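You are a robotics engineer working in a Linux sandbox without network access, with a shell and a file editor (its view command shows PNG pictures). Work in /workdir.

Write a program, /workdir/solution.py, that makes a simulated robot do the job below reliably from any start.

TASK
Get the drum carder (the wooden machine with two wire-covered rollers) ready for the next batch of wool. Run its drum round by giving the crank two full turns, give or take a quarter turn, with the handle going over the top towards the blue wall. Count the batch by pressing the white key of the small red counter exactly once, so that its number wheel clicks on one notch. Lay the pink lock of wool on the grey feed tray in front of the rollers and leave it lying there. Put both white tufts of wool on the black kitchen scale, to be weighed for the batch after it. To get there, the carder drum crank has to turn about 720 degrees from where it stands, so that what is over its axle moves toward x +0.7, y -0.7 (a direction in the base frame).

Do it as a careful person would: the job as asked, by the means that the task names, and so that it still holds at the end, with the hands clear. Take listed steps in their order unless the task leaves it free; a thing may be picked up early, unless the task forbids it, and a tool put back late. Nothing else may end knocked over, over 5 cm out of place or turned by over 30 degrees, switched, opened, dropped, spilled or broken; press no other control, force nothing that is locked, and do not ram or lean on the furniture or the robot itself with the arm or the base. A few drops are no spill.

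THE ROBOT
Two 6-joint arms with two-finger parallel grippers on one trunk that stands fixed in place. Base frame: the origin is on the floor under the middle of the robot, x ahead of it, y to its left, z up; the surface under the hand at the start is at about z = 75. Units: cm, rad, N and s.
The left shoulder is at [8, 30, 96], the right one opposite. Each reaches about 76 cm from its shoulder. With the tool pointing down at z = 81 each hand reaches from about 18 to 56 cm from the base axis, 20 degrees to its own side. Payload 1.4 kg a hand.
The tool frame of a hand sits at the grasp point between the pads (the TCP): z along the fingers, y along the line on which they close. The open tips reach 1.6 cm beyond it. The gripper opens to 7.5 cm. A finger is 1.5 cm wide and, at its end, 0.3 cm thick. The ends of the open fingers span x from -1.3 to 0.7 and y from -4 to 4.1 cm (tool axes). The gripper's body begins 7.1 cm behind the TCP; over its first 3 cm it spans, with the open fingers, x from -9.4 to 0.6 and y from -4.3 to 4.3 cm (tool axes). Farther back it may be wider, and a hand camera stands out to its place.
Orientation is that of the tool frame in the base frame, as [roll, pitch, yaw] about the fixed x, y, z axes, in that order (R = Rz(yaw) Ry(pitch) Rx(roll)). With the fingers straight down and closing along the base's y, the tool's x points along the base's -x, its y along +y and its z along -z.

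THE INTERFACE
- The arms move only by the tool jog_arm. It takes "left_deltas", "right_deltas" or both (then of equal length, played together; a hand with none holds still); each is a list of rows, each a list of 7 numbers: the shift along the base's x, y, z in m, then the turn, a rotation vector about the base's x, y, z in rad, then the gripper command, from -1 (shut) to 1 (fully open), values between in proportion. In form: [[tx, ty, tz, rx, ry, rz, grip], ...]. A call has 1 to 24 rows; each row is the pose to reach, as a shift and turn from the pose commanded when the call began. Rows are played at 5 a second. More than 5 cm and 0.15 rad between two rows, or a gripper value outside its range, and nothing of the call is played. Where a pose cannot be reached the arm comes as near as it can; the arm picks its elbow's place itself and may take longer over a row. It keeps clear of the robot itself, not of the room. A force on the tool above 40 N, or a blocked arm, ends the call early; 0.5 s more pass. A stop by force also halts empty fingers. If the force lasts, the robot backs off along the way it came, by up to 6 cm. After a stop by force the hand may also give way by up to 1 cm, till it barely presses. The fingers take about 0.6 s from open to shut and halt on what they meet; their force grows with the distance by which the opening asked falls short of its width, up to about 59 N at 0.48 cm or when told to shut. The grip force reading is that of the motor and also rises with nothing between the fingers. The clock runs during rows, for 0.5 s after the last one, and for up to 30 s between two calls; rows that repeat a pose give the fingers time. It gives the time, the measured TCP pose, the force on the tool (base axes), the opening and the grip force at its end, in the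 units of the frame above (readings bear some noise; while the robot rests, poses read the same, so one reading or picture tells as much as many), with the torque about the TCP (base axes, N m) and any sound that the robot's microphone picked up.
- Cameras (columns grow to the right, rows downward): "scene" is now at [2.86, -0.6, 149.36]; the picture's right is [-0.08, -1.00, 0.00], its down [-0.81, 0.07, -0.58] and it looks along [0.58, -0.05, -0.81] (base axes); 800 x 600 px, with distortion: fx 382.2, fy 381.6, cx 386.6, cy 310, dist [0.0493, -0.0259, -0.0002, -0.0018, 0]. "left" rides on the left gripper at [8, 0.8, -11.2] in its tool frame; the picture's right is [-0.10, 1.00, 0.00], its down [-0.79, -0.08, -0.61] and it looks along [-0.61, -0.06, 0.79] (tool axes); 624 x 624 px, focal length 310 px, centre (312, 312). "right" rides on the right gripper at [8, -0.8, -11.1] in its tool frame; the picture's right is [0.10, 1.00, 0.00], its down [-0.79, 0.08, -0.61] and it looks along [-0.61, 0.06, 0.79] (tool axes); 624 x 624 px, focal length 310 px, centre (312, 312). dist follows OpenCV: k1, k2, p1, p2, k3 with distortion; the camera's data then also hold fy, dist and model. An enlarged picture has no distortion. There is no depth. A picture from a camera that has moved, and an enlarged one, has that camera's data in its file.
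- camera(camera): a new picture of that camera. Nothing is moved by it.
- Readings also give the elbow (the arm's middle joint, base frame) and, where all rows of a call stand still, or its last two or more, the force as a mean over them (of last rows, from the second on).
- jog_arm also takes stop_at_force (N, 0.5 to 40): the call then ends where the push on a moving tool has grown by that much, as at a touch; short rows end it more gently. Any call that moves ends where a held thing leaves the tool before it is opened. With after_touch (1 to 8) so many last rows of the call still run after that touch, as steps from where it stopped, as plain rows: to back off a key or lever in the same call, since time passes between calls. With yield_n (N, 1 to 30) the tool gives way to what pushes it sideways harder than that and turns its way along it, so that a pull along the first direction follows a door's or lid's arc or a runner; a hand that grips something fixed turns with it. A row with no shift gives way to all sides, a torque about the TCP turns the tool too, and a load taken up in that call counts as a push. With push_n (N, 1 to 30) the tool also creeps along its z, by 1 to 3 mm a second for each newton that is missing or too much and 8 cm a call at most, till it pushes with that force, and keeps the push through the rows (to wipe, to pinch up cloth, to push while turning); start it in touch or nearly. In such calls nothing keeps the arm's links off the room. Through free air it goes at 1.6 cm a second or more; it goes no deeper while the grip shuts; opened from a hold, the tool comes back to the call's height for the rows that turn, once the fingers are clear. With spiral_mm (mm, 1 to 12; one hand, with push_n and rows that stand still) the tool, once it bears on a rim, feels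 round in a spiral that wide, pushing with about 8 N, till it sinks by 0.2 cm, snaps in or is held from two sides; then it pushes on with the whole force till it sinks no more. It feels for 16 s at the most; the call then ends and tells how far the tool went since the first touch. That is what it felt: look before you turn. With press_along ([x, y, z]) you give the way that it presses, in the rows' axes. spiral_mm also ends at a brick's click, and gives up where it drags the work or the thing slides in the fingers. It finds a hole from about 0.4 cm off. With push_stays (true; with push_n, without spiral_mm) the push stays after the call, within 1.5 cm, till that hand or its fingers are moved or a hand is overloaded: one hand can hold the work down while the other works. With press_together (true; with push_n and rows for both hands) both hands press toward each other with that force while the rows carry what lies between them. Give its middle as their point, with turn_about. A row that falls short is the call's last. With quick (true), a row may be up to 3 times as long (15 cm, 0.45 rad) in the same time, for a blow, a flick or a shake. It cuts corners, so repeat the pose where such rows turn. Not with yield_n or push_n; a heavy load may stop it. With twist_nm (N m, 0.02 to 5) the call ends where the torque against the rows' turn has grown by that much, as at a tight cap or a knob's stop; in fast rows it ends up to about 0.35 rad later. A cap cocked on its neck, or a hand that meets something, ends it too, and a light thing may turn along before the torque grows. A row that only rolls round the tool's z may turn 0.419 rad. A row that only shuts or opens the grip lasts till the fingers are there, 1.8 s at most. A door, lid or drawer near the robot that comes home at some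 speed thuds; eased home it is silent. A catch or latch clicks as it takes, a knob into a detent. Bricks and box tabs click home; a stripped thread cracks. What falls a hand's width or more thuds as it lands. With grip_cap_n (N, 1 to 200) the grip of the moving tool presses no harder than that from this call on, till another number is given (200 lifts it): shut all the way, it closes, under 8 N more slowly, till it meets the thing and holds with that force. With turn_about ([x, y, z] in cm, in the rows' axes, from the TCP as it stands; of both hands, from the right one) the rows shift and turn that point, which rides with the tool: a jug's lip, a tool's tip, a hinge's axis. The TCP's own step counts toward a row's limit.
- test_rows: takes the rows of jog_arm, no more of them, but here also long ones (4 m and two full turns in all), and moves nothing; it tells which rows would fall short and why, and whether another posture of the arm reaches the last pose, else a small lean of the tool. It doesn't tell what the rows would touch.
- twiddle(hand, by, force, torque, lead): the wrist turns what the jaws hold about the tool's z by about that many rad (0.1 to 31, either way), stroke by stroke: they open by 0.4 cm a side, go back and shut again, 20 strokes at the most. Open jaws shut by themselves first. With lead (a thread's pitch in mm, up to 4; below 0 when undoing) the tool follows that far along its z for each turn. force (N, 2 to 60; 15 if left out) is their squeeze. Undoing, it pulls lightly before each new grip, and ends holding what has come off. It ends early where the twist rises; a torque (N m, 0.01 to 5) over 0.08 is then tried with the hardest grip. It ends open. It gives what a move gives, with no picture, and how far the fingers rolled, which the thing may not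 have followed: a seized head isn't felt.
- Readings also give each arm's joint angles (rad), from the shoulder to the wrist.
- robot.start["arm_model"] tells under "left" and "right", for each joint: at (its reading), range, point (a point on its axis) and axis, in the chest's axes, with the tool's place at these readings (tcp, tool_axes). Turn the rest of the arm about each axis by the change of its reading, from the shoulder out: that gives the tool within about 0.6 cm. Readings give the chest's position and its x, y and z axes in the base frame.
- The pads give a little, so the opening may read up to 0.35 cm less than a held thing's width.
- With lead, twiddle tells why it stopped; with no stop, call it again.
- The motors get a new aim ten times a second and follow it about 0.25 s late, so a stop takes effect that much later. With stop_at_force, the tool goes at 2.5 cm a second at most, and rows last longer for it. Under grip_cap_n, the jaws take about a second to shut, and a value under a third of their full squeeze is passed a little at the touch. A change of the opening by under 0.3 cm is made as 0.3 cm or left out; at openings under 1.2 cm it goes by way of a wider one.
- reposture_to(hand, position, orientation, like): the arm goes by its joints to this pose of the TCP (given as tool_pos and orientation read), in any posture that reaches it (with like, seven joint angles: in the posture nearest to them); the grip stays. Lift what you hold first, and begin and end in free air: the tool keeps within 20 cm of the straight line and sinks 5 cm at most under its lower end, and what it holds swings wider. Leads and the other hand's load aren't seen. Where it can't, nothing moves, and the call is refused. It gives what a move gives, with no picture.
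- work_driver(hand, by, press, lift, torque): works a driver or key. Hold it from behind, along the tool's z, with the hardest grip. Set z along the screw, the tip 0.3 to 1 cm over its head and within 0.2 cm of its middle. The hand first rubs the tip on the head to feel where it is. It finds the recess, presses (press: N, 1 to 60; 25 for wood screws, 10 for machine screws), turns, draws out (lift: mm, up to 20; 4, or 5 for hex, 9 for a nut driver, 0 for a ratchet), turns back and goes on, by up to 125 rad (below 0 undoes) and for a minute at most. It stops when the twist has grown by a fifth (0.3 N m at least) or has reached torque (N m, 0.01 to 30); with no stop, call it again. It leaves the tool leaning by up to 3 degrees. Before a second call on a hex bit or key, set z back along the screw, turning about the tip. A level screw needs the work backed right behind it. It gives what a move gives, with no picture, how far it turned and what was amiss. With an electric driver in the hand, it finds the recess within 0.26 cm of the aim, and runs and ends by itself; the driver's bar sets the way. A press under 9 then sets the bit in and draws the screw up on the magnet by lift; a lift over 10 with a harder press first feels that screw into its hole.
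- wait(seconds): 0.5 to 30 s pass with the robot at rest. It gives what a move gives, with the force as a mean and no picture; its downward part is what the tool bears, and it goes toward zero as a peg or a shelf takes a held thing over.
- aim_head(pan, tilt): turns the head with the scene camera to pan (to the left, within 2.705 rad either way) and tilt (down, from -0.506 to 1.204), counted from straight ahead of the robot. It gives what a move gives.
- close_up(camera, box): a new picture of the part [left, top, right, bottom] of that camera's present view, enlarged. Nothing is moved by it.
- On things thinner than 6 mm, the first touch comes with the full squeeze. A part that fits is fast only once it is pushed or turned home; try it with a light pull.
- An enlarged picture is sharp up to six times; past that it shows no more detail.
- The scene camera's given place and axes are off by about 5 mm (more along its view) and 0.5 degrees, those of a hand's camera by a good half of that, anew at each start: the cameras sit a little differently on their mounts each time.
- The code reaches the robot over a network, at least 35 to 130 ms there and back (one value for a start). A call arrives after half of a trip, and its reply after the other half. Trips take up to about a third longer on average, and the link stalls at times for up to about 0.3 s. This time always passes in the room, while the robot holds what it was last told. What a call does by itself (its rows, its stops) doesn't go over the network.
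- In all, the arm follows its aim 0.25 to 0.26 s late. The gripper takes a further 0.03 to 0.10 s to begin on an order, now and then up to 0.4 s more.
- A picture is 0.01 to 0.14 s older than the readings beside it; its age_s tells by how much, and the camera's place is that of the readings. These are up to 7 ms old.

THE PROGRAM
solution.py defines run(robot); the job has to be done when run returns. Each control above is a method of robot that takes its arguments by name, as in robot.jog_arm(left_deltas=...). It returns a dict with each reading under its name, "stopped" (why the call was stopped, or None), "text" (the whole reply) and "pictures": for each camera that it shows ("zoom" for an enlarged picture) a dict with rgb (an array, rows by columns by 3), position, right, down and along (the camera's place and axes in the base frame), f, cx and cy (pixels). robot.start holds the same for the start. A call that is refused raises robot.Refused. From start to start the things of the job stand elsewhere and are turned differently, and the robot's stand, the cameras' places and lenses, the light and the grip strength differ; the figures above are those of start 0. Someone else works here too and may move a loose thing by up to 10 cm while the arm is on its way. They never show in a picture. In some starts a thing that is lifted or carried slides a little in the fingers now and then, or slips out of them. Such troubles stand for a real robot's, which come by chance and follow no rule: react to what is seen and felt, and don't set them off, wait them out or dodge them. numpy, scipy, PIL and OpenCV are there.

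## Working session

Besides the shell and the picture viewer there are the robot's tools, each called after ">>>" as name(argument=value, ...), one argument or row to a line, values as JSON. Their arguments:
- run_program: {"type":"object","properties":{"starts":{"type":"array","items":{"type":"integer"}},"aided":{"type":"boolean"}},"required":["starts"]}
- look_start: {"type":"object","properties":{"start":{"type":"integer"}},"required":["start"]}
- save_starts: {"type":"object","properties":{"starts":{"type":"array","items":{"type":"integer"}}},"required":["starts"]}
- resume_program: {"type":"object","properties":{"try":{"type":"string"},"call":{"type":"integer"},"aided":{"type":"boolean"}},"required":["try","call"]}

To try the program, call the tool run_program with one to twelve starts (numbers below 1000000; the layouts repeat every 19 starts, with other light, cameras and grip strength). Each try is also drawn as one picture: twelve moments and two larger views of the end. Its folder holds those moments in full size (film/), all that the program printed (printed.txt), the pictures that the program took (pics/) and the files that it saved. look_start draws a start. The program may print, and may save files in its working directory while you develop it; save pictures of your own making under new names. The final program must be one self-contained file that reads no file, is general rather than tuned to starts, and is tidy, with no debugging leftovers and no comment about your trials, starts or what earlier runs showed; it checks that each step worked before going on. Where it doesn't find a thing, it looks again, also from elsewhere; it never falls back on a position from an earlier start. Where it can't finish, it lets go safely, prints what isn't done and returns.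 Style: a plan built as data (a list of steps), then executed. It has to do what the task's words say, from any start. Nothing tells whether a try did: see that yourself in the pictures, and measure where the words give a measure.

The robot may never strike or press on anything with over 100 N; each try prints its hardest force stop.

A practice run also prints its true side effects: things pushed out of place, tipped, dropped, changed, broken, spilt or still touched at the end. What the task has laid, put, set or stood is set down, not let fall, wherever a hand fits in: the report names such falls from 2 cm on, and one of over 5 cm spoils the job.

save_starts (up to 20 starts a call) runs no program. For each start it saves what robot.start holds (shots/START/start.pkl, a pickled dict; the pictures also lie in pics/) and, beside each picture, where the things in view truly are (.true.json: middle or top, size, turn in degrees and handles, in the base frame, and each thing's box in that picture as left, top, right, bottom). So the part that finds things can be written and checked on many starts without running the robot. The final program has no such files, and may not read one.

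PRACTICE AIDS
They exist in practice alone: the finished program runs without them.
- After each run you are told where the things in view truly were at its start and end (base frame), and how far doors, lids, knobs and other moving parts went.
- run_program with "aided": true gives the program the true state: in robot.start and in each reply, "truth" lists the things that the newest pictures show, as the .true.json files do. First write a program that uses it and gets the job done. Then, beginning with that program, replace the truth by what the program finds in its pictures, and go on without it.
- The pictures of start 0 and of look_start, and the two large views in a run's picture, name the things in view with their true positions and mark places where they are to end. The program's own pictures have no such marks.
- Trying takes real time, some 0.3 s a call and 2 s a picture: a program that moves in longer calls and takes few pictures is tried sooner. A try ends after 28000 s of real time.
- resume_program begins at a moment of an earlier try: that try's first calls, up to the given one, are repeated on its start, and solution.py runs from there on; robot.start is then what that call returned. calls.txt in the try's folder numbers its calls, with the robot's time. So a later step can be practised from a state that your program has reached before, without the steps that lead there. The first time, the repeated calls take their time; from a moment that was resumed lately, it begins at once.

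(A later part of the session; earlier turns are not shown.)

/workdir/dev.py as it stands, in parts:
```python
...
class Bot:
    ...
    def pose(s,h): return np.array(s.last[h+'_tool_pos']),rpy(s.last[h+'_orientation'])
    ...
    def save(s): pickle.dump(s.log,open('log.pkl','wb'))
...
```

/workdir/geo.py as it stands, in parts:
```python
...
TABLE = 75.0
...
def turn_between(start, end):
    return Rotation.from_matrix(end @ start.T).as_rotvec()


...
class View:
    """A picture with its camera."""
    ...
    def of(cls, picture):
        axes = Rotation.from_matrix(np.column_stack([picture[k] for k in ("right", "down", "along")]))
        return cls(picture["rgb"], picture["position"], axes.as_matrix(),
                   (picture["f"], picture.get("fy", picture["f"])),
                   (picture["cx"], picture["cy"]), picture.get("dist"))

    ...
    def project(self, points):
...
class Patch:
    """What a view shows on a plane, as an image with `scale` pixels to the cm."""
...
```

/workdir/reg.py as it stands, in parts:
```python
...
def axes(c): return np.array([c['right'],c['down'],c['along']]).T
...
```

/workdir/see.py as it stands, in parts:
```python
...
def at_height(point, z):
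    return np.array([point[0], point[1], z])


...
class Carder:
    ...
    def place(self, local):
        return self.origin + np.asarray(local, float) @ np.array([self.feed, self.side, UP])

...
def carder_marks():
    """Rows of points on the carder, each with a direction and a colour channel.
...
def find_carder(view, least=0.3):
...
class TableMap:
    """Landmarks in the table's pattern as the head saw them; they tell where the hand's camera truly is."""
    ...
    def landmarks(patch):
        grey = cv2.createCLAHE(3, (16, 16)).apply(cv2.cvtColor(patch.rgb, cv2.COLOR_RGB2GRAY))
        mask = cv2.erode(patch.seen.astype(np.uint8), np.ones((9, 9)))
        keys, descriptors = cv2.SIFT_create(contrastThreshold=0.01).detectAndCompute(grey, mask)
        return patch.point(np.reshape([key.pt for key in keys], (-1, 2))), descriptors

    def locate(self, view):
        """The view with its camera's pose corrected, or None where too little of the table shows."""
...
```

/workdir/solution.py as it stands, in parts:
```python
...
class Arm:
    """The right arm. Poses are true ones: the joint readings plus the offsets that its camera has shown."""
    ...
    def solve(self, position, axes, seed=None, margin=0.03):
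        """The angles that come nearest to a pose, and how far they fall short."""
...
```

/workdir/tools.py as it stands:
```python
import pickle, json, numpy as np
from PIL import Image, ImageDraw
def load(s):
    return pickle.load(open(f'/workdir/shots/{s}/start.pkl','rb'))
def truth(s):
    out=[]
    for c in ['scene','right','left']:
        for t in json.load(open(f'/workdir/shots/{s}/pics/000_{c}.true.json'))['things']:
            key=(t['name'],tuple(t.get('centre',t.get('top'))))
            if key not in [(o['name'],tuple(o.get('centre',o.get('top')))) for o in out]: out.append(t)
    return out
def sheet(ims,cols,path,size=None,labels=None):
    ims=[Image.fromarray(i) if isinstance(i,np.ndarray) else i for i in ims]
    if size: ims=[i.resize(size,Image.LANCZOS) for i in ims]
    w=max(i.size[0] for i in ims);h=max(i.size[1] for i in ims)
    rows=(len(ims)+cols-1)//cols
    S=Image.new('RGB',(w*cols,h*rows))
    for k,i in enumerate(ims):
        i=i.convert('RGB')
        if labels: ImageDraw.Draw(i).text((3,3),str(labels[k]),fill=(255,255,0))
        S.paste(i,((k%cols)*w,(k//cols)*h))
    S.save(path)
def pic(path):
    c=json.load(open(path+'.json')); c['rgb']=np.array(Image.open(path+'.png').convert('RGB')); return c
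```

```bash
cd /workdir && cat geo.py see.py dbg.py build.py
```

```text
import cv2
import numpy as np
from scipy.optimize import least_squares, minimize
from scipy.spatial.transform import Rotation

TABLE = 75.0
UP = np.array([0.0, 0.0, 1.0])


# ---------------------------------------------------------------- geometry

def turn(vector):
    return cv2.Rodrigues(np.asarray(vector, float))[0]


def turn_between(start, end):
    return Rotation.from_matrix(end @ start.T).as_rotvec()


def heading(angle):
    return np.array([np.cos(angle), np.sin(angle), 0.0])


def wrap(angle, period=2 * np.pi):
    return (angle + period / 2) % period - period / 2


def pointing_down(yaw, lean=0.0, toward=None):
    """Fingers down, closing across `yaw`, their tips leaning toward the heading `toward`."""
    toward = yaw if toward is None else toward
    return turn(lean * np.cross(heading(toward), UP)) @ turn(yaw * UP) @ np.diag([-1.0, 1.0, -1.0])


class View:
    """A picture with its camera."""

    def __init__(self, rgb, position, axes, focal, centre, dist=None):
        self.rgb, self.position, self.axes = rgb, np.asarray(position, float), axes
        self.focal, self.centre, self.dist = np.asarray(focal, float), np.asarray(centre, float), dist

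    @classmethod
    def of(cls, picture):
        axes = Rotation.from_matrix(np.column_stack([picture[k] for k in ("right", "down", "along")]))
        return cls(picture["rgb"], picture["position"], axes.as_matrix(),
                   (picture["f"], picture.get("fy", picture["f"])),
                   (picture["cx"], picture["cy"]), picture.get("dist"))

    def moved(self, rotation, shift):
        return View(self.rgb, self.position + shift, rotation @ self.axes, self.focal, self.centre, self.dist)

    def project(self, points):
        local = (np.asarray(points, float) - self.position) @ self.axes
        x, y = np.moveaxis(local[..., :2] / np.maximum(local[..., 2:], 1e-2), -1, 0)
        if self.dist is not None:
            k1, k2, p1, p2, k3 = self.dist
            r = np.minimum(x * x + y * y, 2.5)
            gain = 1 + r * (k1 + r * (k2 + r * k3))
            x, y = (x * gain + 2 * p1 * x * y + p2 * (r + 2 * x * x),
                    y * gain + 2 * p2 * x * y + p1 * (r + 2 * y * y))
        return np.stack([x, y], -1) * self.focal + self.centre

    def sample(self, image, points):
        """Values of `image` where a two-dimensional array of points shows; zero outside."""
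        pixels = np.clip(self.project(points), -9, 9999).astype(np.float32)
        return cv2.remap(image, pixels[..., 0], pixels[..., 1], cv2.INTER_LINEAR)


def stitch(tiles):
    """One view from enlarged pictures that share a camera pose."""
    focal = tiles[0].focal
    low = np.min([-t.centre / t.focal for t in tiles], 0)
    high = np.max([(t.rgb.shape[1::-1] - t.centre) / t.focal for t in tiles], 0)
    width, height = ((high - low) * focal).astype(int)
    centre, canvas = -low * focal, np.zeros((height, width, 3), np.uint8)
    for tile in tiles:
        scale = focal / tile.focal
        cv2.warpAffine(tile.rgb, np.c_[np.diag(scale), centre - tile.centre * scale], (width, height),
                       canvas, borderMode=cv2.BORDER_TRANSPARENT)
    return View(canvas, tiles[0].position, tiles[0].axes, focal, centre)


class Patch:
    """What a view shows on a plane, as an image with `scale` pixels to the cm."""

    def __init__(self, view, middle, half, scale, across=(1, 0, 0), down=(0, 1, 0)):
        self.scale, self.axes = scale, np.array([across, down], float)
        half = np.ones(2) * half
        self.corner = np.asarray(middle, float) - half @ self.axes
        self.points = self.point(np.dstack(np.meshgrid(*[np.arange(2 * h * scale) for h in half])))
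        self.rgb = view.sample(view.rgb, self.points)
        self.seen = view.sample((view.rgb.max(2) > 0).astype(np.uint8), self.points) > 0

    def point(self, pixel):
        return self.corner + np.asarray(pixel) / self.scale @ self.axes
from geo import *
#BEGIN
# ---------------------------------------------------------------- finding things

BENCH_MIDDLE, BENCH_HALF = np.array([50.0, -20.0, TABLE]), np.array([38.0, 50.0])
TUFT_HEIGHT, SCALE_TOP, KEY_TOP, TRAY_TOP = 2.1, TABLE + 1.8, TABLE + 6.1, TABLE + 3.0
AXLE_HEIGHT, CRANK_RADIUS, HANDLE_END = TABLE + 10.8, 6.7, 16.7
TOWARD_WALL = np.arctan2(-0.7, 0.7)


def at_height(point, z):
    return np.array([point[0], point[1], z])


def warmth(rgb, blur=1.0):
    """About 0 on grey, white and blue; 0.3 and more on wood and on the table's paint."""
    red, green, blue = np.moveaxis(cv2.GaussianBlur(rgb.astype(np.float32), (0, 0), blur), -1, 0)
    top = np.maximum(red, green)
    return np.clip((top - blue) / (top + 12), 0, 0.5)


def redness(rgb):
    """Positive on pink and red, about 0 on grey, white, wood and yellow."""
    red, green, blue = np.moveaxis(rgb.astype(np.float32), -1, 0)
    return (red - green - np.maximum(green - blue, 0)) / (red + 20)


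def box_mean(image, scale, angle, length, width, along=0.0, aside=0.0):
    """At each pixel, the mean over a turned and shifted rectangle (cm)."""
    reach = int(scale * np.hypot(abs(along) + length / 2, abs(aside) + width / 2)) + 2
    y, x = np.mgrid[-reach:reach + 1, -reach:reach + 1] / scale
    a, b = x * np.cos(angle) + y * np.sin(angle), y * np.cos(angle) - x * np.sin(angle)
    kernel = (np.clip((length / 2 - abs(a - along)) * scale + 0.5, 0, 1)
              * np.clip((width / 2 - abs(b - aside)) * scale + 0.5, 0, 1))
    return cv2.filter2D(image, -1, (kernel / kernel.sum()).astype(np.float32))


def ring_means(image, scale, radius, size, count=8):
    """At each pixel, the means over small squares spaced round a circle (cm)."""
    return np.array([box_mean(image, scale, a, size, size, radius) for a in np.arange(count) * 2 * np.pi / count])


def line_kernel(angle, reach):
    kernel = np.zeros((2 * reach + 1,) * 2, np.uint8)
    columns, rows = (np.rint(np.outer(heading(angle)[:2], np.arange(-reach, reach + 1))) + reach).astype(int)
    kernel[rows, columns] = 1
    return kernel


def peak(score):
    row, column = np.unravel_index(score.argmax(), score.shape)
    return np.array([column, row], float), float(score[row, column])


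def shrink(image, factor):
    return cv2.resize(image.astype(np.float32), None, fx=1 / factor, fy=1 / factor, interpolation=cv2.INTER_AREA)


class Tuft:
    def __init__(self, middle, yaw, pinkness, score):
        self.middle, self.yaw, self.pinkness, self.score = middle, yaw, pinkness, score


def split_fibres(rgb):
    """The blue level, in which wool stands out, as its solid part and its thin bright lines."""
    level = np.log(cv2.GaussianBlur(rgb[..., 2].astype(np.float32), (0, 0), 0.6) + 25)
    solid = cv2.morphologyEx(level, cv2.MORPH_OPEN, cv2.getStructuringElement(cv2.MORPH_ELLIPSE, (5, 5)))
    return solid, np.clip(level - solid - 0.06, 0, 0.3)


def examine_tuft(view, middle, yaw, contrast):
    """Score a pale spindle: real wool has loose fibres all round it, pointing every way."""
    patch = Patch(view, middle, (7, 4), 14, heading(yaw), heading(yaw + np.pi / 2))
    fibres = split_fibres(patch.rgb)[1]
    local = (patch.points - middle) @ patch.axes.T / (4.6, 2.1)
    radius, sector = np.linalg.norm(local, axis=2), np.arctan2(local[..., 1], local[..., 0]) // (np.pi / 4) % 8
    fringe = abs(radius - 1) < 0.25
    all_round = sorted(fibres[fringe & (sector == k)].mean() for k in range(8))[2]
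    squared = (cv2.Sobel(fibres, -1, 1, 0) + 1j * cv2.Sobel(fibres, -1, 0, 1)) ** 2
    real, imaginary, power = (cv2.GaussianBlur(part.copy(), (0, 0), 8)[fringe]
                              for part in (squared.real, squared.imag, abs(squared)))
    combed = np.hypot(real, imaginary).sum() / (power.sum() + 1e-6)
    score = contrast * min(all_round / 0.025, 1) * np.clip((0.6 - combed) / 0.25, 0, 1)
    return Tuft(middle, yaw, float(np.percentile(redness(patch.rgb)[radius < 0.75], 80)), score)


def find_tufts(view, middle=BENCH_MIDDLE, half=BENCH_HALF, floor=TABLE, least=0.12):
    """The tufts of wool that lie at the height `floor`, the likeliest first."""
    patch = Patch(view, at_height(middle, floor + TUFT_HEIGHT / 2), half, 12)
    level, fibres = (shrink(part, 3) for part in split_fibres(patch.rgb))
    angles, scores = np.radians(np.arange(0, 180, 6)), []
    level -= np.max([cv2.morphologyEx(level, cv2.MORPH_OPEN, line_kernel(a, 26)) for a in angles], 0)
    for angle in angles:
        core = [box_mean(level, 4, angle, 3.2, 2.2, along) for along in (-1.6, 1.6)]
        flanks = [box_mean(level, 4, angle, 5.5, 1.0, 0, aside) for aside in (-2.1, 2.1)]
        ends = [box_mean(fibres, 4, angle, 2.4, 3.4, along) for along in (-3.8, 3.8)]
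        contrast = (np.min(core, 0) + np.mean(core, 0) - np.max(flanks, 0) - np.mean(flanks, 0)) / 2
        scores.append(contrast * np.sqrt(np.clip(np.min(ends, 0) / 0.04, 0, 1)))
    best, angle_at = np.max(scores, 0), angles[np.argmax(scores, 0)]
    tufts = []
    for _ in range(16):
        pixel, contrast = peak(best)
        yaw = angle_at[int(pixel[1]), int(pixel[0])]
        cv2.ellipse(best, (tuple(pixel), (48, 24), np.degrees(yaw)), 0, -1)
        tufts.append(examine_tuft(view, patch.point(pixel * 3 + 1), yaw, contrast))
    return sorted((tuft for tuft in tufts if tuft.score > least), key=lambda tuft: -tuft.score)


def find_key(view, middle=BENCH_MIDDLE, half=BENCH_HALF, least=0.03):
    """The top of a white disc with red round it."""
    patch = Patch(view, at_height(middle, KEY_TOP), half, 8)
    level = np.log(patch.rgb[..., 2].astype(np.float32) + 25)
    disc = ring_means(level, 8, 0.55, 0.4).min(0)
    contrast = disc - np.sort(ring_means(level, 8, 1.5, 0.4), 0)[-3]
    red = np.median(ring_means(redness(patch.rgb), 8, 1.6, 0.5), 0)
    pixel, score = peak(cv2.GaussianBlur(np.maximum(contrast, 0) * np.clip(red, 0, 0.25), (0, 0), 1))
    return (patch.point(pixel), score) if score > least else None


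def find_scale(view, least=0.1):
    """The middle of the pan of a dark rectangle, and the heading from its display to that pan."""
    patch = Patch(view, at_height(BENCH_MIDDLE, SCALE_TOP), BENCH_HALF, 6)
    colour = shrink(warmth(patch.rgb), 2)
    found = []
    for angle in np.radians(np.arange(0, 180, 4)):
        sides = [(16, 1.2, 0, side * 8.5, 0, side) for side in (-1, 1)]
        sides += [(1.2, 12, side * 11, 0, side, 0) for side in (-1, 1)]
        steps = [box_mean(colour, 3, angle, l, w, a + 0.8 * da, b + 0.8 * db)
                 - box_mean(colour, 3, angle, l, w, a - 0.8 * da, b - 0.8 * db) for l, w, a, b, da, db in sides]
        found.append((*peak((np.min(steps, 0) + np.mean(steps, 0)) / 2), angle))
    pixel, score, angle = max(found, key=lambda entry: entry[1])
    if score < least:
        return None
    centre = patch.point(pixel * 2 + 0.5)
    top = Patch(view, centre, (10, 7), 3, heading(angle), heading(angle + np.pi / 2)).rgb[..., 1].astype(np.float32)
    bright = cv2.blur(top, (5, 15))
    if bright[:, :13].max() < bright[:, -13:].max():
        angle += np.pi
    return centre + 1.9 * heading(angle), angle, score


class Carder:
    """Its axes: `feed` from the tray to the drum, `side` out along the crank handle, and up."""

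    def __init__(self, x, y, yaw):
        self.origin, self.yaw = np.array([x, y, 0.0]), yaw
        self.feed, self.side = heading(yaw), heading(yaw - np.pi / 2)

    def place(self, local):
        return self.origin + np.asarray(local, float) @ np.array([self.feed, self.side, UP])

    def handle(self, angle, out):
        return self.place([CRANK_RADIUS * np.sin(angle), out, AXLE_HEIGHT + CRANK_RADIUS * np.cos(angle)])


def carder_marks():
    """Rows of points on the carder, each with a direction and a colour channel.

    Channel 0: outlines, with the direction to their brighter side.
    Channel 1: the green belt round its pulley, with the direction across it.
    """
    rim = lambda u, w: (u, w, TABLE + np.interp(u, [-25.2, -17, -3.8], [4.3, 8.4, 13.6]))
    drum_top = lambda w: (6.3, w, AXLE_HEIGHT + 6.3)
    lines = [(rim(-24, -9), rim(-17, -9), (0, 1, 0), 0), (rim(-17, -9), rim(-7, -9), (0, 1, 0), 0),
             (rim(-24.5, 7.6), rim(-17, 7.6), (0, 1, 0), 0), (rim(-17, 7.6), rim(-5, 7.6), (0, 1, 0), 0),
             (drum_top(-6), drum_top(6), (-0.7, 0, -0.7), 0),
             ((-10, 9.6, TABLE + 10.9), (-4, 9.6, TABLE + 10.3), UP, 1)]
    marks = [(np.linspace(a, b, 12), np.array(direction), channel) for a, b, direction, channel in lines]
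    angles = np.radians(np.linspace(95, 215, 12))
    outward = np.column_stack([np.cos(angles), 0 * angles, np.sin(angles)])
    marks.append(((-11.5, 9.6, TABLE + 6.9) + 4.2 * outward, outward, 1))
    return marks


def find_carder(view, least=0.3):
    red, green, blue = np.moveaxis(cv2.GaussianBlur(view.rgb.astype(np.float32), (0, 0), 1), -1, 0)
    channels = [np.log(red + 25), np.clip(6 * (green - np.maximum(red, blue)) / (green + 25), 0, 1.5)]
    marks = carder_marks()

    def fit(images, origins, yaw, gap):
        carder, scores = Carder(0, 0, yaw), []
        for points, directions, channel in marks:
            look = lambda by: view.sample(images[channel], origins[:, None] + carder.place(points + by * directions))
            step = look(0) - np.maximum(look(-1), look(1)) if channel else look(gap) - look(-gap)
            scores.append(np.tanh(2 * step).mean(1))
        return (np.mean(scores, 0) + np.sort(scores, 0)[1]) / 2

    coarse = [cv2.GaussianBlur(image, (0, 0), 4) for image in channels]
    origins = np.array([[x, y, 0.0] for x in np.arange(45, 100, 0.7) for y in np.arange(-60, 20, 0.7)])
    found = []
    for yaw in TOWARD_WALL + np.radians(np.arange(-32, 33, 4)):
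        score = fit(coarse, origins, yaw, 0.7)
        found.append((score.max(), *origins[score.argmax(), :2], yaw))
    pose = np.array(max(found)[1:])
    for images, gap in ((coarse, 0.5), (channels, 0.2)):
        result = minimize(lambda p: -fit(images, np.array([[p[0], p[1], 0]]), p[2], gap)[0], pose, method="Nelder-Mead",
                          options={"initial_simplex": [pose, *(pose + np.diag([0.4, 0.4, 0.03]))]})
        pose = result.x
    return (Carder(*pose), -result.fun) if -result.fun > least else None


def find_handle(view, carder, least=0.08):
    """The grey pin in the end of the wooden handle: its place, and the crank's angle from the top."""
    axle = carder.place([0, HANDLE_END, AXLE_HEIGHT])
    patch = Patch(view, axle, CRANK_RADIUS + 3, 16, carder.feed, UP)
    colour = warmth(patch.rgb, 0.7)
    score = np.sort(ring_means(colour, 16, 0.68, 0.15), 0)[1] - ring_means(colour, 16, 0.2, 0.15).max(0)
    off_circle = abs(np.linalg.norm(patch.points - axle, axis=2) - CRANK_RADIUS)
    pixel, score = peak(cv2.GaussianBlur(score, (0, 0), 1) * (off_circle < 1.5))
    if score < least:
        return None
    pin = patch.point(pixel)
    return pin, np.arctan2((pin - axle) @ carder.feed, pin[2] - AXLE_HEIGHT), score


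class TableMap:
    """Landmarks in the table's pattern as the head saw them; they tell where the hand's camera truly is."""
    SCALE = 12

    def __init__(self, view):
        self.places, self.descriptors = self.landmarks(Patch(view, BENCH_MIDDLE, BENCH_HALF, self.SCALE))

    @staticmethod
    def landmarks(patch):
        grey = cv2.createCLAHE(3, (16, 16)).apply(cv2.cvtColor(patch.rgb, cv2.COLOR_RGB2GRAY))
        mask = cv2.erode(patch.seen.astype(np.uint8), np.ones((9, 9)))
        keys, descriptors = cv2.SIFT_create(contrastThreshold=0.01).detectAndCompute(grey, mask)
        return patch.point(np.reshape([key.pt for key in keys], (-1, 2))), descriptors

    def locate(self, view):
        """The view with its camera's pose corrected, or None where too little of the table shows."""
        patch = Patch(view, at_height(view.position, TABLE), 42, self.SCALE)
        places, descriptors = self.landmarks(patch)
        if len(places) < 30:
            return None
        pairs = np.array([(a.queryIdx, a.trainIdx) for a, b in cv2.BFMatcher().knnMatch(descriptors, self.descriptors, k=2)
                          if a.distance < 0.85 * b.distance], int).reshape(-1, 2)
        seen, known = places[pairs[:, 0]], self.places[pairs[:, 1]]
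        close = np.linalg.norm(seen - known, axis=1) < 10
        seen, known = seen[close], known[close]
        if len(seen) < 30:
            return None
        inliers = cv2.findHomography(seen[:, :2], known[:, :2], cv2.RANSAC, 0.25)[1].ravel() > 0
        if inliers.sum() < 30:
            return None
        pixels, known = view.project(seen[inliers]), known[inliers]
        fit = least_squares(lambda x: (view.moved(turn(x[:3]), x[3:]).project(known) - pixels).ravel(),
                            np.zeros(6), loss="soft_l1")
        self.stat = inliers.sum(), np.median(abs(fit.fun))
        if np.median(abs(fit.fun)) > 2 or np.linalg.norm(fit.x[:3]) > 0.3 or np.linalg.norm(fit.x[3:]) > 6:
            return None
        return view.moved(turn(fit.x[:3]), fit.x[3:])
import pickle as _pk
np.set_printoptions(precision=1,suppress=True,linewidth=250)
_N=[0]
def say(*a):
    with open('trace.txt','a') as f: print(*a,file=f)
def keep(tag,v):
    _N[0]+=1;d=dict(v.__dict__);d['rgb']=cv2.imencode('.png',v.rgb)[1];_pk.dump(d,open('v%02d_%s.pkl'%(_N[0],tag),'wb'))
def truth_crank(robot):
    if 'truth' not in robot.start: return ''
    return [round(t['now']) for t in robot.camera(camera='right').get('truth',[]) if 'drum crank' in t['name']]
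def truth_wool(robot):
    if 'truth' not in robot.start: return ''
    return [(t['centre'],t['tilt']) for t in robot.camera(camera='right').get('truth',[]) if 'wool' in t['name']]
import sys
final=len(sys.argv)>1
g=open('geo.py').read().replace('import cv2\n','from itertools import product\n\nimport cv2\n',1)
s=open('head.txt').read()+g+'\n\n'+open('see.py').read().split('#BEGIN\n')[1]+'\n\n'+open('act.py').read().split('#BEGIN\n')[1]
if final: s=''.join(l for l in s.splitlines(True) if not l.rstrip().endswith('#DBG'))
else: s+='\n\n'+open('dbg.py').read()
open('solution.py','w').write(s)
```

View /workdir/runs/017_start4/film.png

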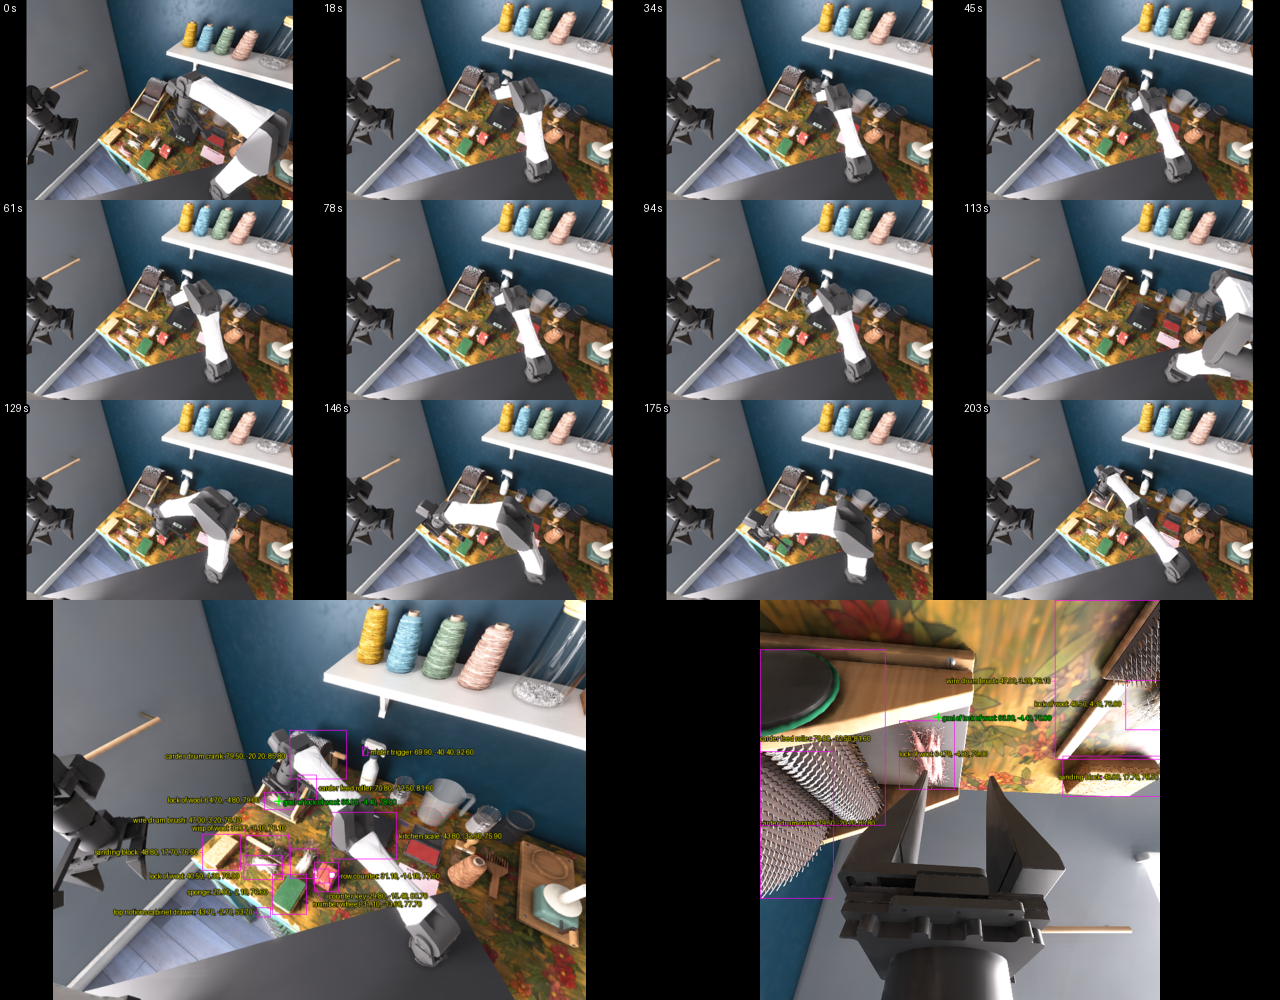

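```bash
cd /workdir && wc -l runs/017_start4/calls.txt && tail -60 runs/017_start4/calls.txt | cut -c1-220; ls runs/017_start4/pics | tail -30; cat data.py
```

```text
188 runs/017_start4/calls.txt
129 119.3 s camera
130 120.4 s close_up
131 122.4 s jog_arm
132 122.5 s camera
133 123.6 s close_up
134 124.9 s jog_arm
135 125.8 s jog_arm
136 126.6 s jog_arm
137 127.4 s jog_arm
138 128.3 s jog_arm
139 129.1 s jog_arm
140 130.7 s jog_arm
141 131.6 s jog_arm
142 134.6 s jog_arm
143 135.7 s aim_head
144 135.8 s camera
145 135.9 s close_up
146 136.1 s close_up
147 136.2 s close_up
148 136.3 s close_up
149 145.5 s jog_arm
150 146.6 s jog_arm
151 146.7 s camera
152 148.8 s jog_arm
153 150.1 s jog_arm
154 150.9 s jog_arm
155 152.3 s jog_arm
156 157.1 s jog_arm
157 158.8 s jog_arm
158 160.2 s jog_arm
159 164.0 s jog_arm
160 165.1 s aim_head
161 165.2 s camera
162 165.4 s close_up
163 165.5 s close_up
164 165.6 s close_up
165 165.8 s close_up
166 175.1 s jog_arm
167 176.1 s jog_arm
168 176.2 s camera
169 178.6 s jog_arm
170 179.8 s jog_arm
171 180.6 s jog_arm
172 181.8 s jog_arm
173 185.3 s jog_arm
174 186.7 s jog_arm
175 189.3 s jog_arm
176 189.5 s camera
177 191.4 s jog_arm
178 192.2 s jog_arm
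179 193.0 s jog_arm
180 193.9 s jog_arm
181 195.2 s jog_arm
182 195.3 s camera
183 196.8 s jog_arm
184 198.0 s jog_arm
185 199.5 s jog_arm
186 200.6 s jog_arm
187 201.7 s jog_arm
188 202.9 s jog_arm
153_zoom.json
153_zoom.png
165_scene.json
165_scene.png
166_zoom.json
166_zoom.png
167_zoom.json
167_zoom.png
168_zoom.json
168_zoom.png
169_zoom.json
169_zoom.png
173_right.json
173_right.png
184_scene.json
184_scene.png
185_zoom.json
185_zoom.png
186_zoom.json
186_zoom.png
187_zoom.json
187_zoom.png
188_zoom.json
188_zoom.png
192_right.json
192_right.png
201_right.json
201_right.png
208_right.json
208_right.png
import pickle, numpy as np, cv2
from PIL import Image
from geo import *
from tools import sheet, load
np.set_printoptions(precision=2,suppress=True,linewidth=200)
def log(s): return pickle.load(open(f'/workdir/runs/016_start{s}/log.pkl','rb'))
def scene(G): return stitch([View.of(g['pic']) for g in G[1:5]])
def true(G,n): return [t for t in G[0]['truth'] if t['name']==n]
```

```bash
cd /workdir && cat > ld.py <<'E'
import pickle, cv2, numpy as np, glob
from geo import *
np.set_printoptions(precision=2,suppress=True,linewidth=200)
def lv(path):
    d=pickle.load(open(path,'rb')); v=View(cv2.imdecode(d['rgb'],1),d['position'],d['axes'],d['focal'],d['centre'],d['dist']); return v
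E
cat > e1.py <<'E'
from ld import *
from see import *
from PIL import Image
import json
s=lv('runs/017_start4/v12_survey.pkl'); h=lv('runs/017_start4/v14_hand.pkl')
M=TableMap(s)
r=M.locate(h); print(M.stat, r.position-h.position)
print(json.load(open('runs/017_start4/pics/201_right.json')), h.position)
p=Patch(h, at_height(h.position, TABLE), 42, 12)
places, descriptors = M.landmarks(p)
pairs = np.array([(a.queryIdx, a.trainIdx) for a, b in cv2.BFMatcher().knnMatch(descriptors, M.descriptors, k=2) if a.distance < 0.85 * b.distance], int).reshape(-1, 2)
seen, known = places[pairs[:, 0]], M.places[pairs[:, 1]]
close = np.linalg.norm(seen - known, axis=1) < 10
seen, known = seen[close], known[close]
inl = cv2.findHomography(seen[:, :2], known[:, :2], cv2.RANSAC, 0.25)[1].ravel() > 0
im=h.rgb.copy()
for q,i in zip(h.project(seen),inl): cv2.circle(im,tuple(int(x) for x in q),3,(0,255,0) if i else (255,0,0),1)
c=find_carder(s)[0]
for pts,_,_ in carder_marks():
    for q in h.project(c.place(pts)): cv2.circle(im,tuple(int(x) for x in q),2,(0,255,255),-1)
Image.fromarray(cv2.resize(im,None,fx=1.6,fy=1.6)).save('o.png')
E
python e1.py
```

```text
(np.int64(255), np.float64(0.2218450411653805)) [-0.02  0.02 -0.02]
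{'position': [52.61, -11.55, 92.25], 'right': [-0.6998, 0.7114, -0.0657], 'down': [0.0811, 0.1704, 0.9821], 'along': [0.7098, 0.6818, -0.1769], 'f': 309.8, 'cx': 312.0, 'cy': 312.0, 'age_s': 0.014} [ 50.7  -13.34  89.45]
```

View /workdir/o.png

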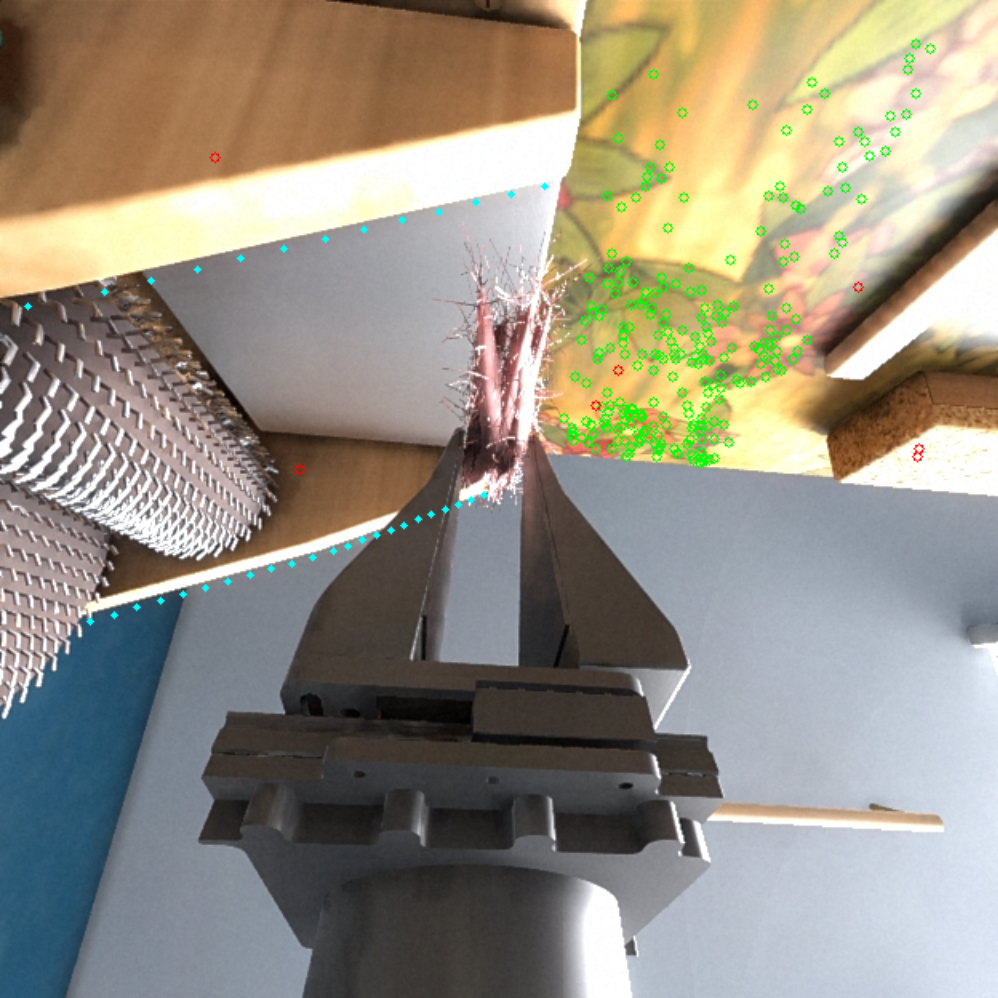

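```bash
cd /workdir && cat > e2.py <<'E'
from ld import *
from see import *
from PIL import Image
import json,sys
s=lv('runs/017_start4/v12_survey.pkl')
M=TableMap(s)
def pic(p):
    d=json.load(open(p+'.json')); d['rgb']=np.array(Image.open(p+'.png').convert('RGB')); return View.of(d)
ims=[]
c=find_carder(s)[0]
print(c.origin,np.degrees(c.yaw))
for n in ('192','201','208'):
    h=pic('runs/017_start4/pics/%s_right'%n)
    r=M.locate(h)
    print(n,h.position, None if r is None else (r.position, np.degrees(turn_between(h.axes,r.axes)), M.stat))
    if r is None: r=h
    im=h.rgb.copy()
    for pts,_,_ in carder_marks():
        for q in r.project(c.place(pts)): cv2.circle(im,tuple(int(x) for x in q),2,(0,255,255),-1)
    ims.append(im)
    o=r.position-c.origin; print(' cam uw',o@c.feed,o@c.side,o[2])
Image.fromarray(np.hstack([ims[0],ims[2]])).save('o.png')
E
python e2.py; ls runs/017_start4/pics | grep right | tail; grep -n "" runs/017_start4/calls.txt | head -3
```

```text
[ 77.7  -19.79   0.  ] -45.302027662479475
192 [19.07 -0.6  93.25] (array([20.45, -2.62, 92.85]), array([-9.27,  0.44,  3.84]), (np.int64(222), np.float64(0.17271999930575532)))
 cam uw -52.467811176276534 28.622769204999514 92.84760967711081
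201 [ 52.61 -11.55  92.25] None
 cam uw -23.504219423989117 12.04223305598703 92.25
208 [ 55.01 -12.67  88.25] (array([ 54.14, -13.78,  87.54]), array([-6.06,  3.83,  3.02]), (np.int64(77), np.float64(0.27909834650429843)))
 cam uw -20.842998880436696 12.522808319408298 87.53982144211379
152_right.json
152_right.png
173_right.json
173_right.png
192_right.json
192_right.png
201_right.json
201_right.png
208_right.json
208_right.png
1:1 2.6 s jog_arm
2:2 3.8 s aim_head
3:3 3.9 s camera
```

View /workdir/o.png

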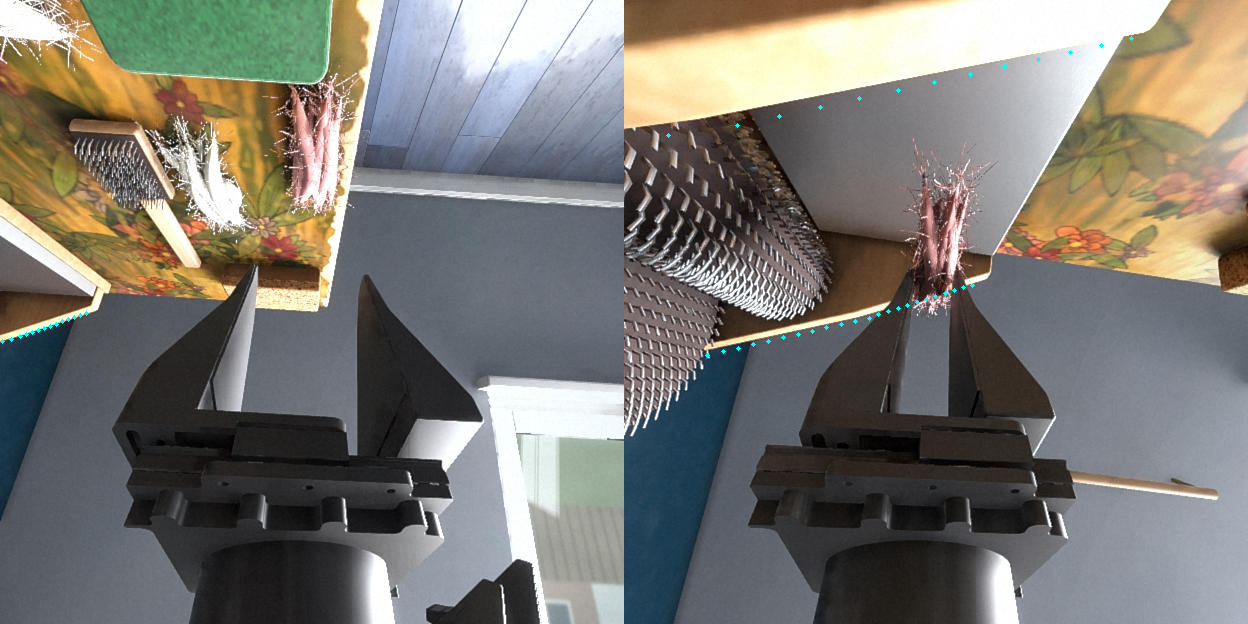

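```bash
cd /workdir && cat > e3.py <<'E'
from ld import *
from PIL import Image
import json,sys,pickle
import solution as S
np.set_printoptions(precision=2,suppress=True,linewidth=200)
class R: start=pickle.load(open('shots/4/start.pkl','rb'))
arm=S.Arm(R)
print(arm.limits, arm.pivots, arm.hinges, arm.tcp, arm.rest)
st=R.start; c=S.View.of(st['pictures']['right']); p,ax=arm.pose()
cl=ax.T@(c.position-p); ca=ax.T@c.axes; print(cl)
def pic(p):
    d=json.load(open(p+'.json')); d['rgb']=np.array(Image.open(p+'.png').convert('RGB')); return View.of(d)
def tcp(v):
    A=v.axes@ca.T; return v.position-A@cl,A
for n in ('192','201','208'):
    h=pic('runs/017_start4/pics/%s_right'%n); P,A=tcp(h); q,e=arm.solve(P,A); print(n,P,A[:,2],q,e)
for f in ('v13_hand','v14_hand'):
    h=lv('runs/017_start4/%s.pkl'%f); P,A=tcp(h); q,e=arm.solve(P,A); print(f,P,A[:,2],q,e)
from see import TableMap
M=TableMap(lv('runs/017_start4/v12_survey.pkl'))
h=M.locate(pic('runs/017_start4/pics/208_right'));P,A=tcp(h); q,e=arm.solve(P,A); print(P,A[:,2],q,e)
E
python e3.py; cat dev.py | head -60
```

```text
[[-2.58  3.02]
 [-1.54  2.06]
 [ 0.03  3.05]
 [-1.54  1.54]
 [ 0.03  3.11]
 [-2.06  2.06]] [[  5.99 -29.99  91.91]
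 [  7.86 -29.27  96.  ]
 [  7.72 -29.32 122.4 ]
 [ 30.8  -20.47 127.41]
 [ 34.8  -18.93 120.2 ]
 [ 31.27 -20.27 116.49]] [[ 0.    0.    1.  ]
 [-0.36  0.93  0.  ]
 [-0.36  0.93  0.  ]
 [-0.36  0.93  0.  ]
 [-0.93 -0.36 -0.05]
 [ 0.04  0.02 -1.  ]] [ 27.41 -19.95 103.22] [ 0.37 -0.01  1.62  1.48  1.56  0.37]
[  8.09  -0.71 -11.07]
192 [28.7   8.37 89.32] [ 0.42  0.44 -0.8 ] [1.05 0.32 1.89 0.29 1.72 0.38] 0.004244063248467629
201 [62.41 -2.34 89.46] [ 0.51  0.43 -0.74] [ 0.42  1.07  0.67  0.68  1.38 -0.21] 0.002178806983180368
208 [64.9  -3.34 86.3 ] [ 0.56  0.45 -0.7 ] [ 0.39  1.11  0.75  0.5   1.36 -0.25] 0.003201389432966209
v13_hand [29.45  6.22 87.37] [ 0.38  0.33 -0.86] [1.03 0.39 1.83 0.41 1.73 0.27] 0.0013403696174853056
v14_hand [59.3  -4.1  84.05] [ 0.37  0.35 -0.86] [ 0.43  1.14  0.68  0.82  1.4  -0.3 ] 0.009090405061562574
[63.34 -4.24 83.95] [ 0.49  0.4  -0.78] [ 0.4   1.16  0.69  0.63  1.39 -0.33] 0.007188647670458575
import sys, pickle, json
import numpy as np
from kin import *
np.set_printoptions(precision=2,suppress=True,linewidth=200)
class Bot:
    def __init__(s,robot):
        s.r=robot;s.last=robot.start;s.grip={'left':1,'right':1};s.log=[]
    def pose(s,h): return np.array(s.last[h+'_tool_pos']),rpy(s.last[h+'_orientation'])
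    def note(s,tag,h='right'):
        r=s.last
        ex=[l for l in r['text'].split('\n') if not any(l.startswith(k) for k in('time','left_','right_','chest','head'))]
        print(tag,'t',r['time'],r[h+'_tool_pos'],r[h+'_orientation'],'F',r[h+'_contact_force'],'w',r[h+'_gripper_width'],'q',r[h+'_joint angles'],r['stopped'],ex)
    def rows(s,h,rows,**k):
        for i in range(0,len(rows),24):
            part=np.array(rows[i:i+24],float)
            if i:
                b=np.array(rows[i-1],float);part[:,:3]-=b[:3]
                for p in part: p[3:6]=logR(rv(p[3:6])@rv(b[3:6]).T)
            s.last=s.r.jog_arm(**{h+'_deltas':part.tolist()},**k)
            if s.last['stopped']: break
        s.grip[h]=rows[-1][6]
        return s.last
    def go(s,h,p,R=None,grip=None,step=3.0,**k):
        p0,R0=s.pose(h);R=R0 if R is None else R
        d=np.array(p,float)-p0;w=logR(R@R0.T);g=s.grip[h] if grip is None else grip
        n=int(max(np.linalg.norm(d)/step,np.linalg.norm(w)/0.12))+1
        return s.rows(h,[list(d/100*(i+1)/n)+list(w*(i+1)/n)+[g] for i in range(n)],**k)
    def shot(s,cam,tag='',box=None):
        r=s.r.camera(camera=cam) if box is None else s.r.close_up(camera=cam,box=[int(b) for b in box])
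        c=r['pictures'][cam if box is None else 'zoom']
        s.log.append(dict(tag=tag,cam=cam,pic=c,read={k:v for k,v in s.last.items() if k!='pictures'},truth=r.get('truth')))
        return c
    def zoom(s,cam,c,P,w,tag=''):
        u,v=project(c,np.array(P,float))[0];H,W=c['rgb'].shape[:2];h=w*H/W
        u=np.clip(u,w,W-w);v=np.clip(v,h,H-h)
        return s.shot(cam,tag,[u-w,v-h,u+w,v+h])
    def save(s): pickle.dump(s.log,open('log.pkl','wb'))
def down(yaw,tilt,az):
    """tool down, tool x toward -yaw direction; leaned by tilt toward azimuth az (deg)"""
    yaw,tilt,az=np.radians([yaw,tilt,az])
    return rv(tilt*np.array([np.sin(az),-np.cos(az),0]))@rv([0,0,yaw])@np.diag([-1.,1,-1])
F=np.array([[.7071,-.7071,0],[-.7071,-.7071,0],[0,0,1]])
def crankR(al,be):
    a,b=np.radians([al,be])
    return frame(np.array([np.cos(b)*np.cos(a),-np.sin(b),-np.cos(b)*np.sin(a)])@F,-np.array([np.sin(a),0,np.cos(a)])@F)
```

```bash
cd /workdir && ls runs/017_start4/film; cat runs/017_start4/pics/184_scene.json; grep -n "elbow\|joint" runs/015*/printed.txt | head -5; tail -25 runs/015*/printed.txt | cut -c1-260
```

```text
00_0s.png
01_18s.png
02_34s.png
03_45s.png
04_61s.png
05_78s.png
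06_94s.png
07_113s.png
08_129s.png
09_146s.png
10_175s.png
11_203s.png
{"position": [2.92, -1.9, 149.71], "right": [-0.2454, -0.9694, 0.0], "down": [-0.7601, 0.1924, -0.6206], "along": [0.6016, -0.1523, -0.7841], "f": 355.0, "cx": 386.6, "cy": 310.0, "fy": 354.4, "dist": [0.0493, -0.0259, -0.0002, -0.0018, 0], "model": "radial", "age_s": 0.031}1:hover [29.56, -15.48, 83.89] [-4.9, -2.3, 0.4] 0.0 43.9 [] ["right joints allow a turn about the tool's z of"]
2:[-0.0] [-0.0] [29.69, -15.38, 83.65] [-0.7, -0.8, 1.3] 0.0 43.9 [] ["right joints allow a turn about the tool's z of"]
3:[-0.0] [-0.0] [29.71, -15.37, 83.38] [3.1, 1.1, 1.7] 0.0 44.7 [] ["right joints allow a turn about the tool's z of"]
4:[-0.0] [-0.0] [29.77, -15.37, 82.97] [-1.3, 0.9, 2.4] 0.0 43.9 [] ["right joints allow a turn about the tool's z of"]
5:[0.11] [-0.0] [29.77, -15.39, 82.54] [0.3, 1.3, 2.4] 0.0 44.2 [] ["right joints allow a turn about the tool's z of"]
[-0.0] [-0.0] [29.69, -15.38, 83.65] [-0.7, -0.8, 1.3] 0.0 43.9 [] ["right joints allow a turn about the tool's z of"]
[-0.0] [-0.0] [29.71, -15.37, 83.38] [3.1, 1.1, 1.7] 0.0 44.7 [] ["right joints allow a turn about the tool's z of"]
[-0.0] [-0.0] [29.77, -15.37, 82.97] [-1.3, 0.9, 2.4] 0.0 43.9 [] ["right joints allow a turn about the tool's z of"]
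[0.11] [-0.0] [29.77, -15.39, 82.54] [0.3, 1.3, 2.4] 0.0 44.2 [] ["right joints allow a turn about the tool's z of"]
[0.35] [35.4] [29.76, -15.39, 82.27] [-0.2, 1.1, 3.2] 0.0 44.5 ['heard: click'] ["right joints allow a turn about the tool's z of", 'heard']
[0.5] [35.7] [29.78, -15.37, 82.1] [1.3, 1.2, 6.4] 0.0 43.8 [] ["right joints allow a turn about the tool's z of"]
[0.5] [35.7] [29.77, -15.35, 82.07] [-0.4, -0.4, 8.5] 0.0 44.0 [] ["right joints allow a turn about the tool's z of"]
[0.5] [35.8] [29.78, -15.37, 82.05] [-2.3, -0.9, 11.4] 0.0 44.5 [] ["right joints allow a turn about the tool's z of"]
[0.5] [35.8] [29.76, -15.39, 82.03] [-2.3, -0.2, 14.3] 0.0 44.5 [] ["right joints allow a turn about the tool's z of"]
up [29.18, -15.74, 87.66] [-0.6, 0.2, -1.9] 0.0 44.1 [] ["right joints allow a turn about the tool's z of"]
at [36.72, 12.19, 77.26] [-1.3, -1.1, 3.8] 5.04 0.1 [] ["right joints allow a turn about the tool's z of"]
shut [36.81, 12.45, 77.22] [-2.6, -3.3, 2.3] 2.05 7.8 [] ['left_mean force', 'right_mean force', "right joints allow a turn about the tool's z of"]
lift [36.48, 11.63, 86.97] [-1.4, -1.1, -2.5] 2.05 7.8 [] ["right joints allow a turn about the tool's z of"]
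down [63.3, -5.25, 80.6] [-11.1, -4.3, -0.2] 2.05 7.7 [] ["right joints allow a turn about the tool's z of"]
[([63.6, -5.6, 79.6], 8), ([40.3, 6.4, 76.0], 0), ([39.1, -8.1, 76.1], 0)]
at [40.52, 6.53, 77.06] [0.0, 0.1, 2.9] 5.06 0.1 [] ["right joints allow a turn about the tool's z of"]
shut [40.36, 6.68, 77.03] [3.0, 3.3, 2.9] 1.91 10.5 [] ['left_mean force', 'right_mean force', "right joints allow a turn about the tool's z of"]
lift [39.83, 5.77, 87.08] [-4.7, -4.9, -2.5] 1.91 10.6 [] ["right joints allow a turn about the tool's z of"]
down [46.96, -32.02, 78.88] [0.2, -0.3, 2.1] 1.91 10.4 [] ["right joints allow a turn about the tool's z of"]
[([63.7, -5.6, 79.0], 0), ([46.9, -32.2, 78.2], 1), ([39.1, -8.1, 76.1], 0)]
at [39.2, -7.96, 77.05] [3.7, 2.5, 0.6] 5.01 0.0 [] ["right joints allow a turn about the tool's z of"]
shut [39.05, -8.19, 76.79] [-5.2, -3.0, 1.4] 2.28 8.0 [] ['left_mean force', 'right_mean force', "right joints allow a turn about the tool's z of"]
lift [38.79, -8.3, 88.0] [-1.4, -1.0, -2.3] 2.28 7.8 [] ["right joints allow a turn about the tool's z of"]
down [43.1, -36.06, 79.34] [-0.3, -0.8, 7.3] 2.12 10.3 [] ["right joints allow a turn about the tool's z of"]
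[([63.7, -5.6, 79.0], 0), ([46.9, -32.0, 77.6], 1), ([43.1, -36.1, 78.8], 14)]
```

```bash
cd /workdir && python -c "
from PIL import Image
im=Image.open('runs/017_start4/film/11_203s.png');print(im.size)
w,h=im.size
im.crop((int(w*.25),int(h*.15),int(w*.85),int(h*.8))).resize((1100,894),Image.LANCZOS).save('o.png')"; cat runs/015*/solution.py | tail -60
```

```text
(640, 400)
import sys
sys.path.insert(0,'/workdir')
from dev import *
def run(robot):
    b=Bot(robot);h='right';A=Arm(robot.start,h)
    robot.aim_head(pan=-.25,tilt=.9)
    b.go(h,[24,-48,100],down(-45,15,-45))
    b.shot('scene');T=b.log[-1]['truth']
    def get(n,T=T): return [t for t in T if t['name']==n]
    def say(tag):
        r=b.last;ex=[l[:90] for l in r['text'].split('\n') if not any(l.startswith(k) for k in('time','left_','right','chest','head'))]
        print(tag,r['right_tool_pos'],r['right_contact_force'],r['right_gripper_width'],r['right_finger_force'],ex,[k for k in r if k not in robot.start])
    k=np.array(get('counter key')[0]['handles'][0]);R=down(25,0,0)
    b.go(h,k+[0,0,10],R,-1)
    for i in range(2): b.go(h,k+[0,0,3],R)
    say('hover')
    for i in range(10):
        b.rows(h,[[0,0,-.004,0,0,0,-1]]);b.shot('right','key');t=b.log[-1]['truth']
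        say('%s %s'%([x['now'] for x in get('counter key',t)],[x['now'] for x in get('number wheel',t)]))
        if get('counter key',t) and get('counter key',t)[0]['now']>.48 and b.last['right_contact_force'][2]>12:break
    b.rows(h,[[0,0,.02*i,0,0,0,-1] for i in range(1,5)]);say('up')
    L=sorted(get('lock of wool'),key=lambda t:-t['centre'][1])
    for t,lean,goal in((L[0],28,'tray'),(L[1],15,[47,-32]),(get('wisp of wool')[0],0,[43,-36])):
        c=np.array(t['centre']);yaw=(t['yaw']-30+90)%180-90+30;R=down(yaw,lean,yaw)
        p=np.array([c[0],c[1],77.0]);b.go(h,p+[0,0,12],R,.35)
        b.go(h,p+[0,0,7],R);b.shot('right','wool')
        for i in range(2):b.go(h,p+[0,0,4],R)
        for i in range(2):b.go(h,p,R,step=1)
        say('at')
        b.rows(h,[[0,0,0,0,0,0,-1]]*6,grip_cap_n=12);say('shut');b.shot('right','shut')
        b.go(h,p+[0,0,12]);say('lift');b.shot('right','lift')
        if goal=='tray': R=down(35,38,35);p=np.array([-22,1,80.2])@F+[79.5,-20.2,0]
        else: R=down(45,lean,45);p=np.array(goal+[78.9])
        b.go(h,p+[0,0,9],R);b.shot('right','over')
        for i in range(2):b.go(h,p+[0,0,3],R)
        for i in range(2):b.go(h,p,R,step=1)
        say('down');b.shot('right','down');print([(x['centre'],x['tilt']) for x in b.log[-1]['truth'] if 'wool' in x['name']])
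        b.rows(h,[[0,0,0,0,0,0,.35]]*3)
        b.go(h,p+[0,0,10],R);b.shot('right','left')
    b.go(h,[24,-48,100],down(-45,15,-45))
    b.save()
```

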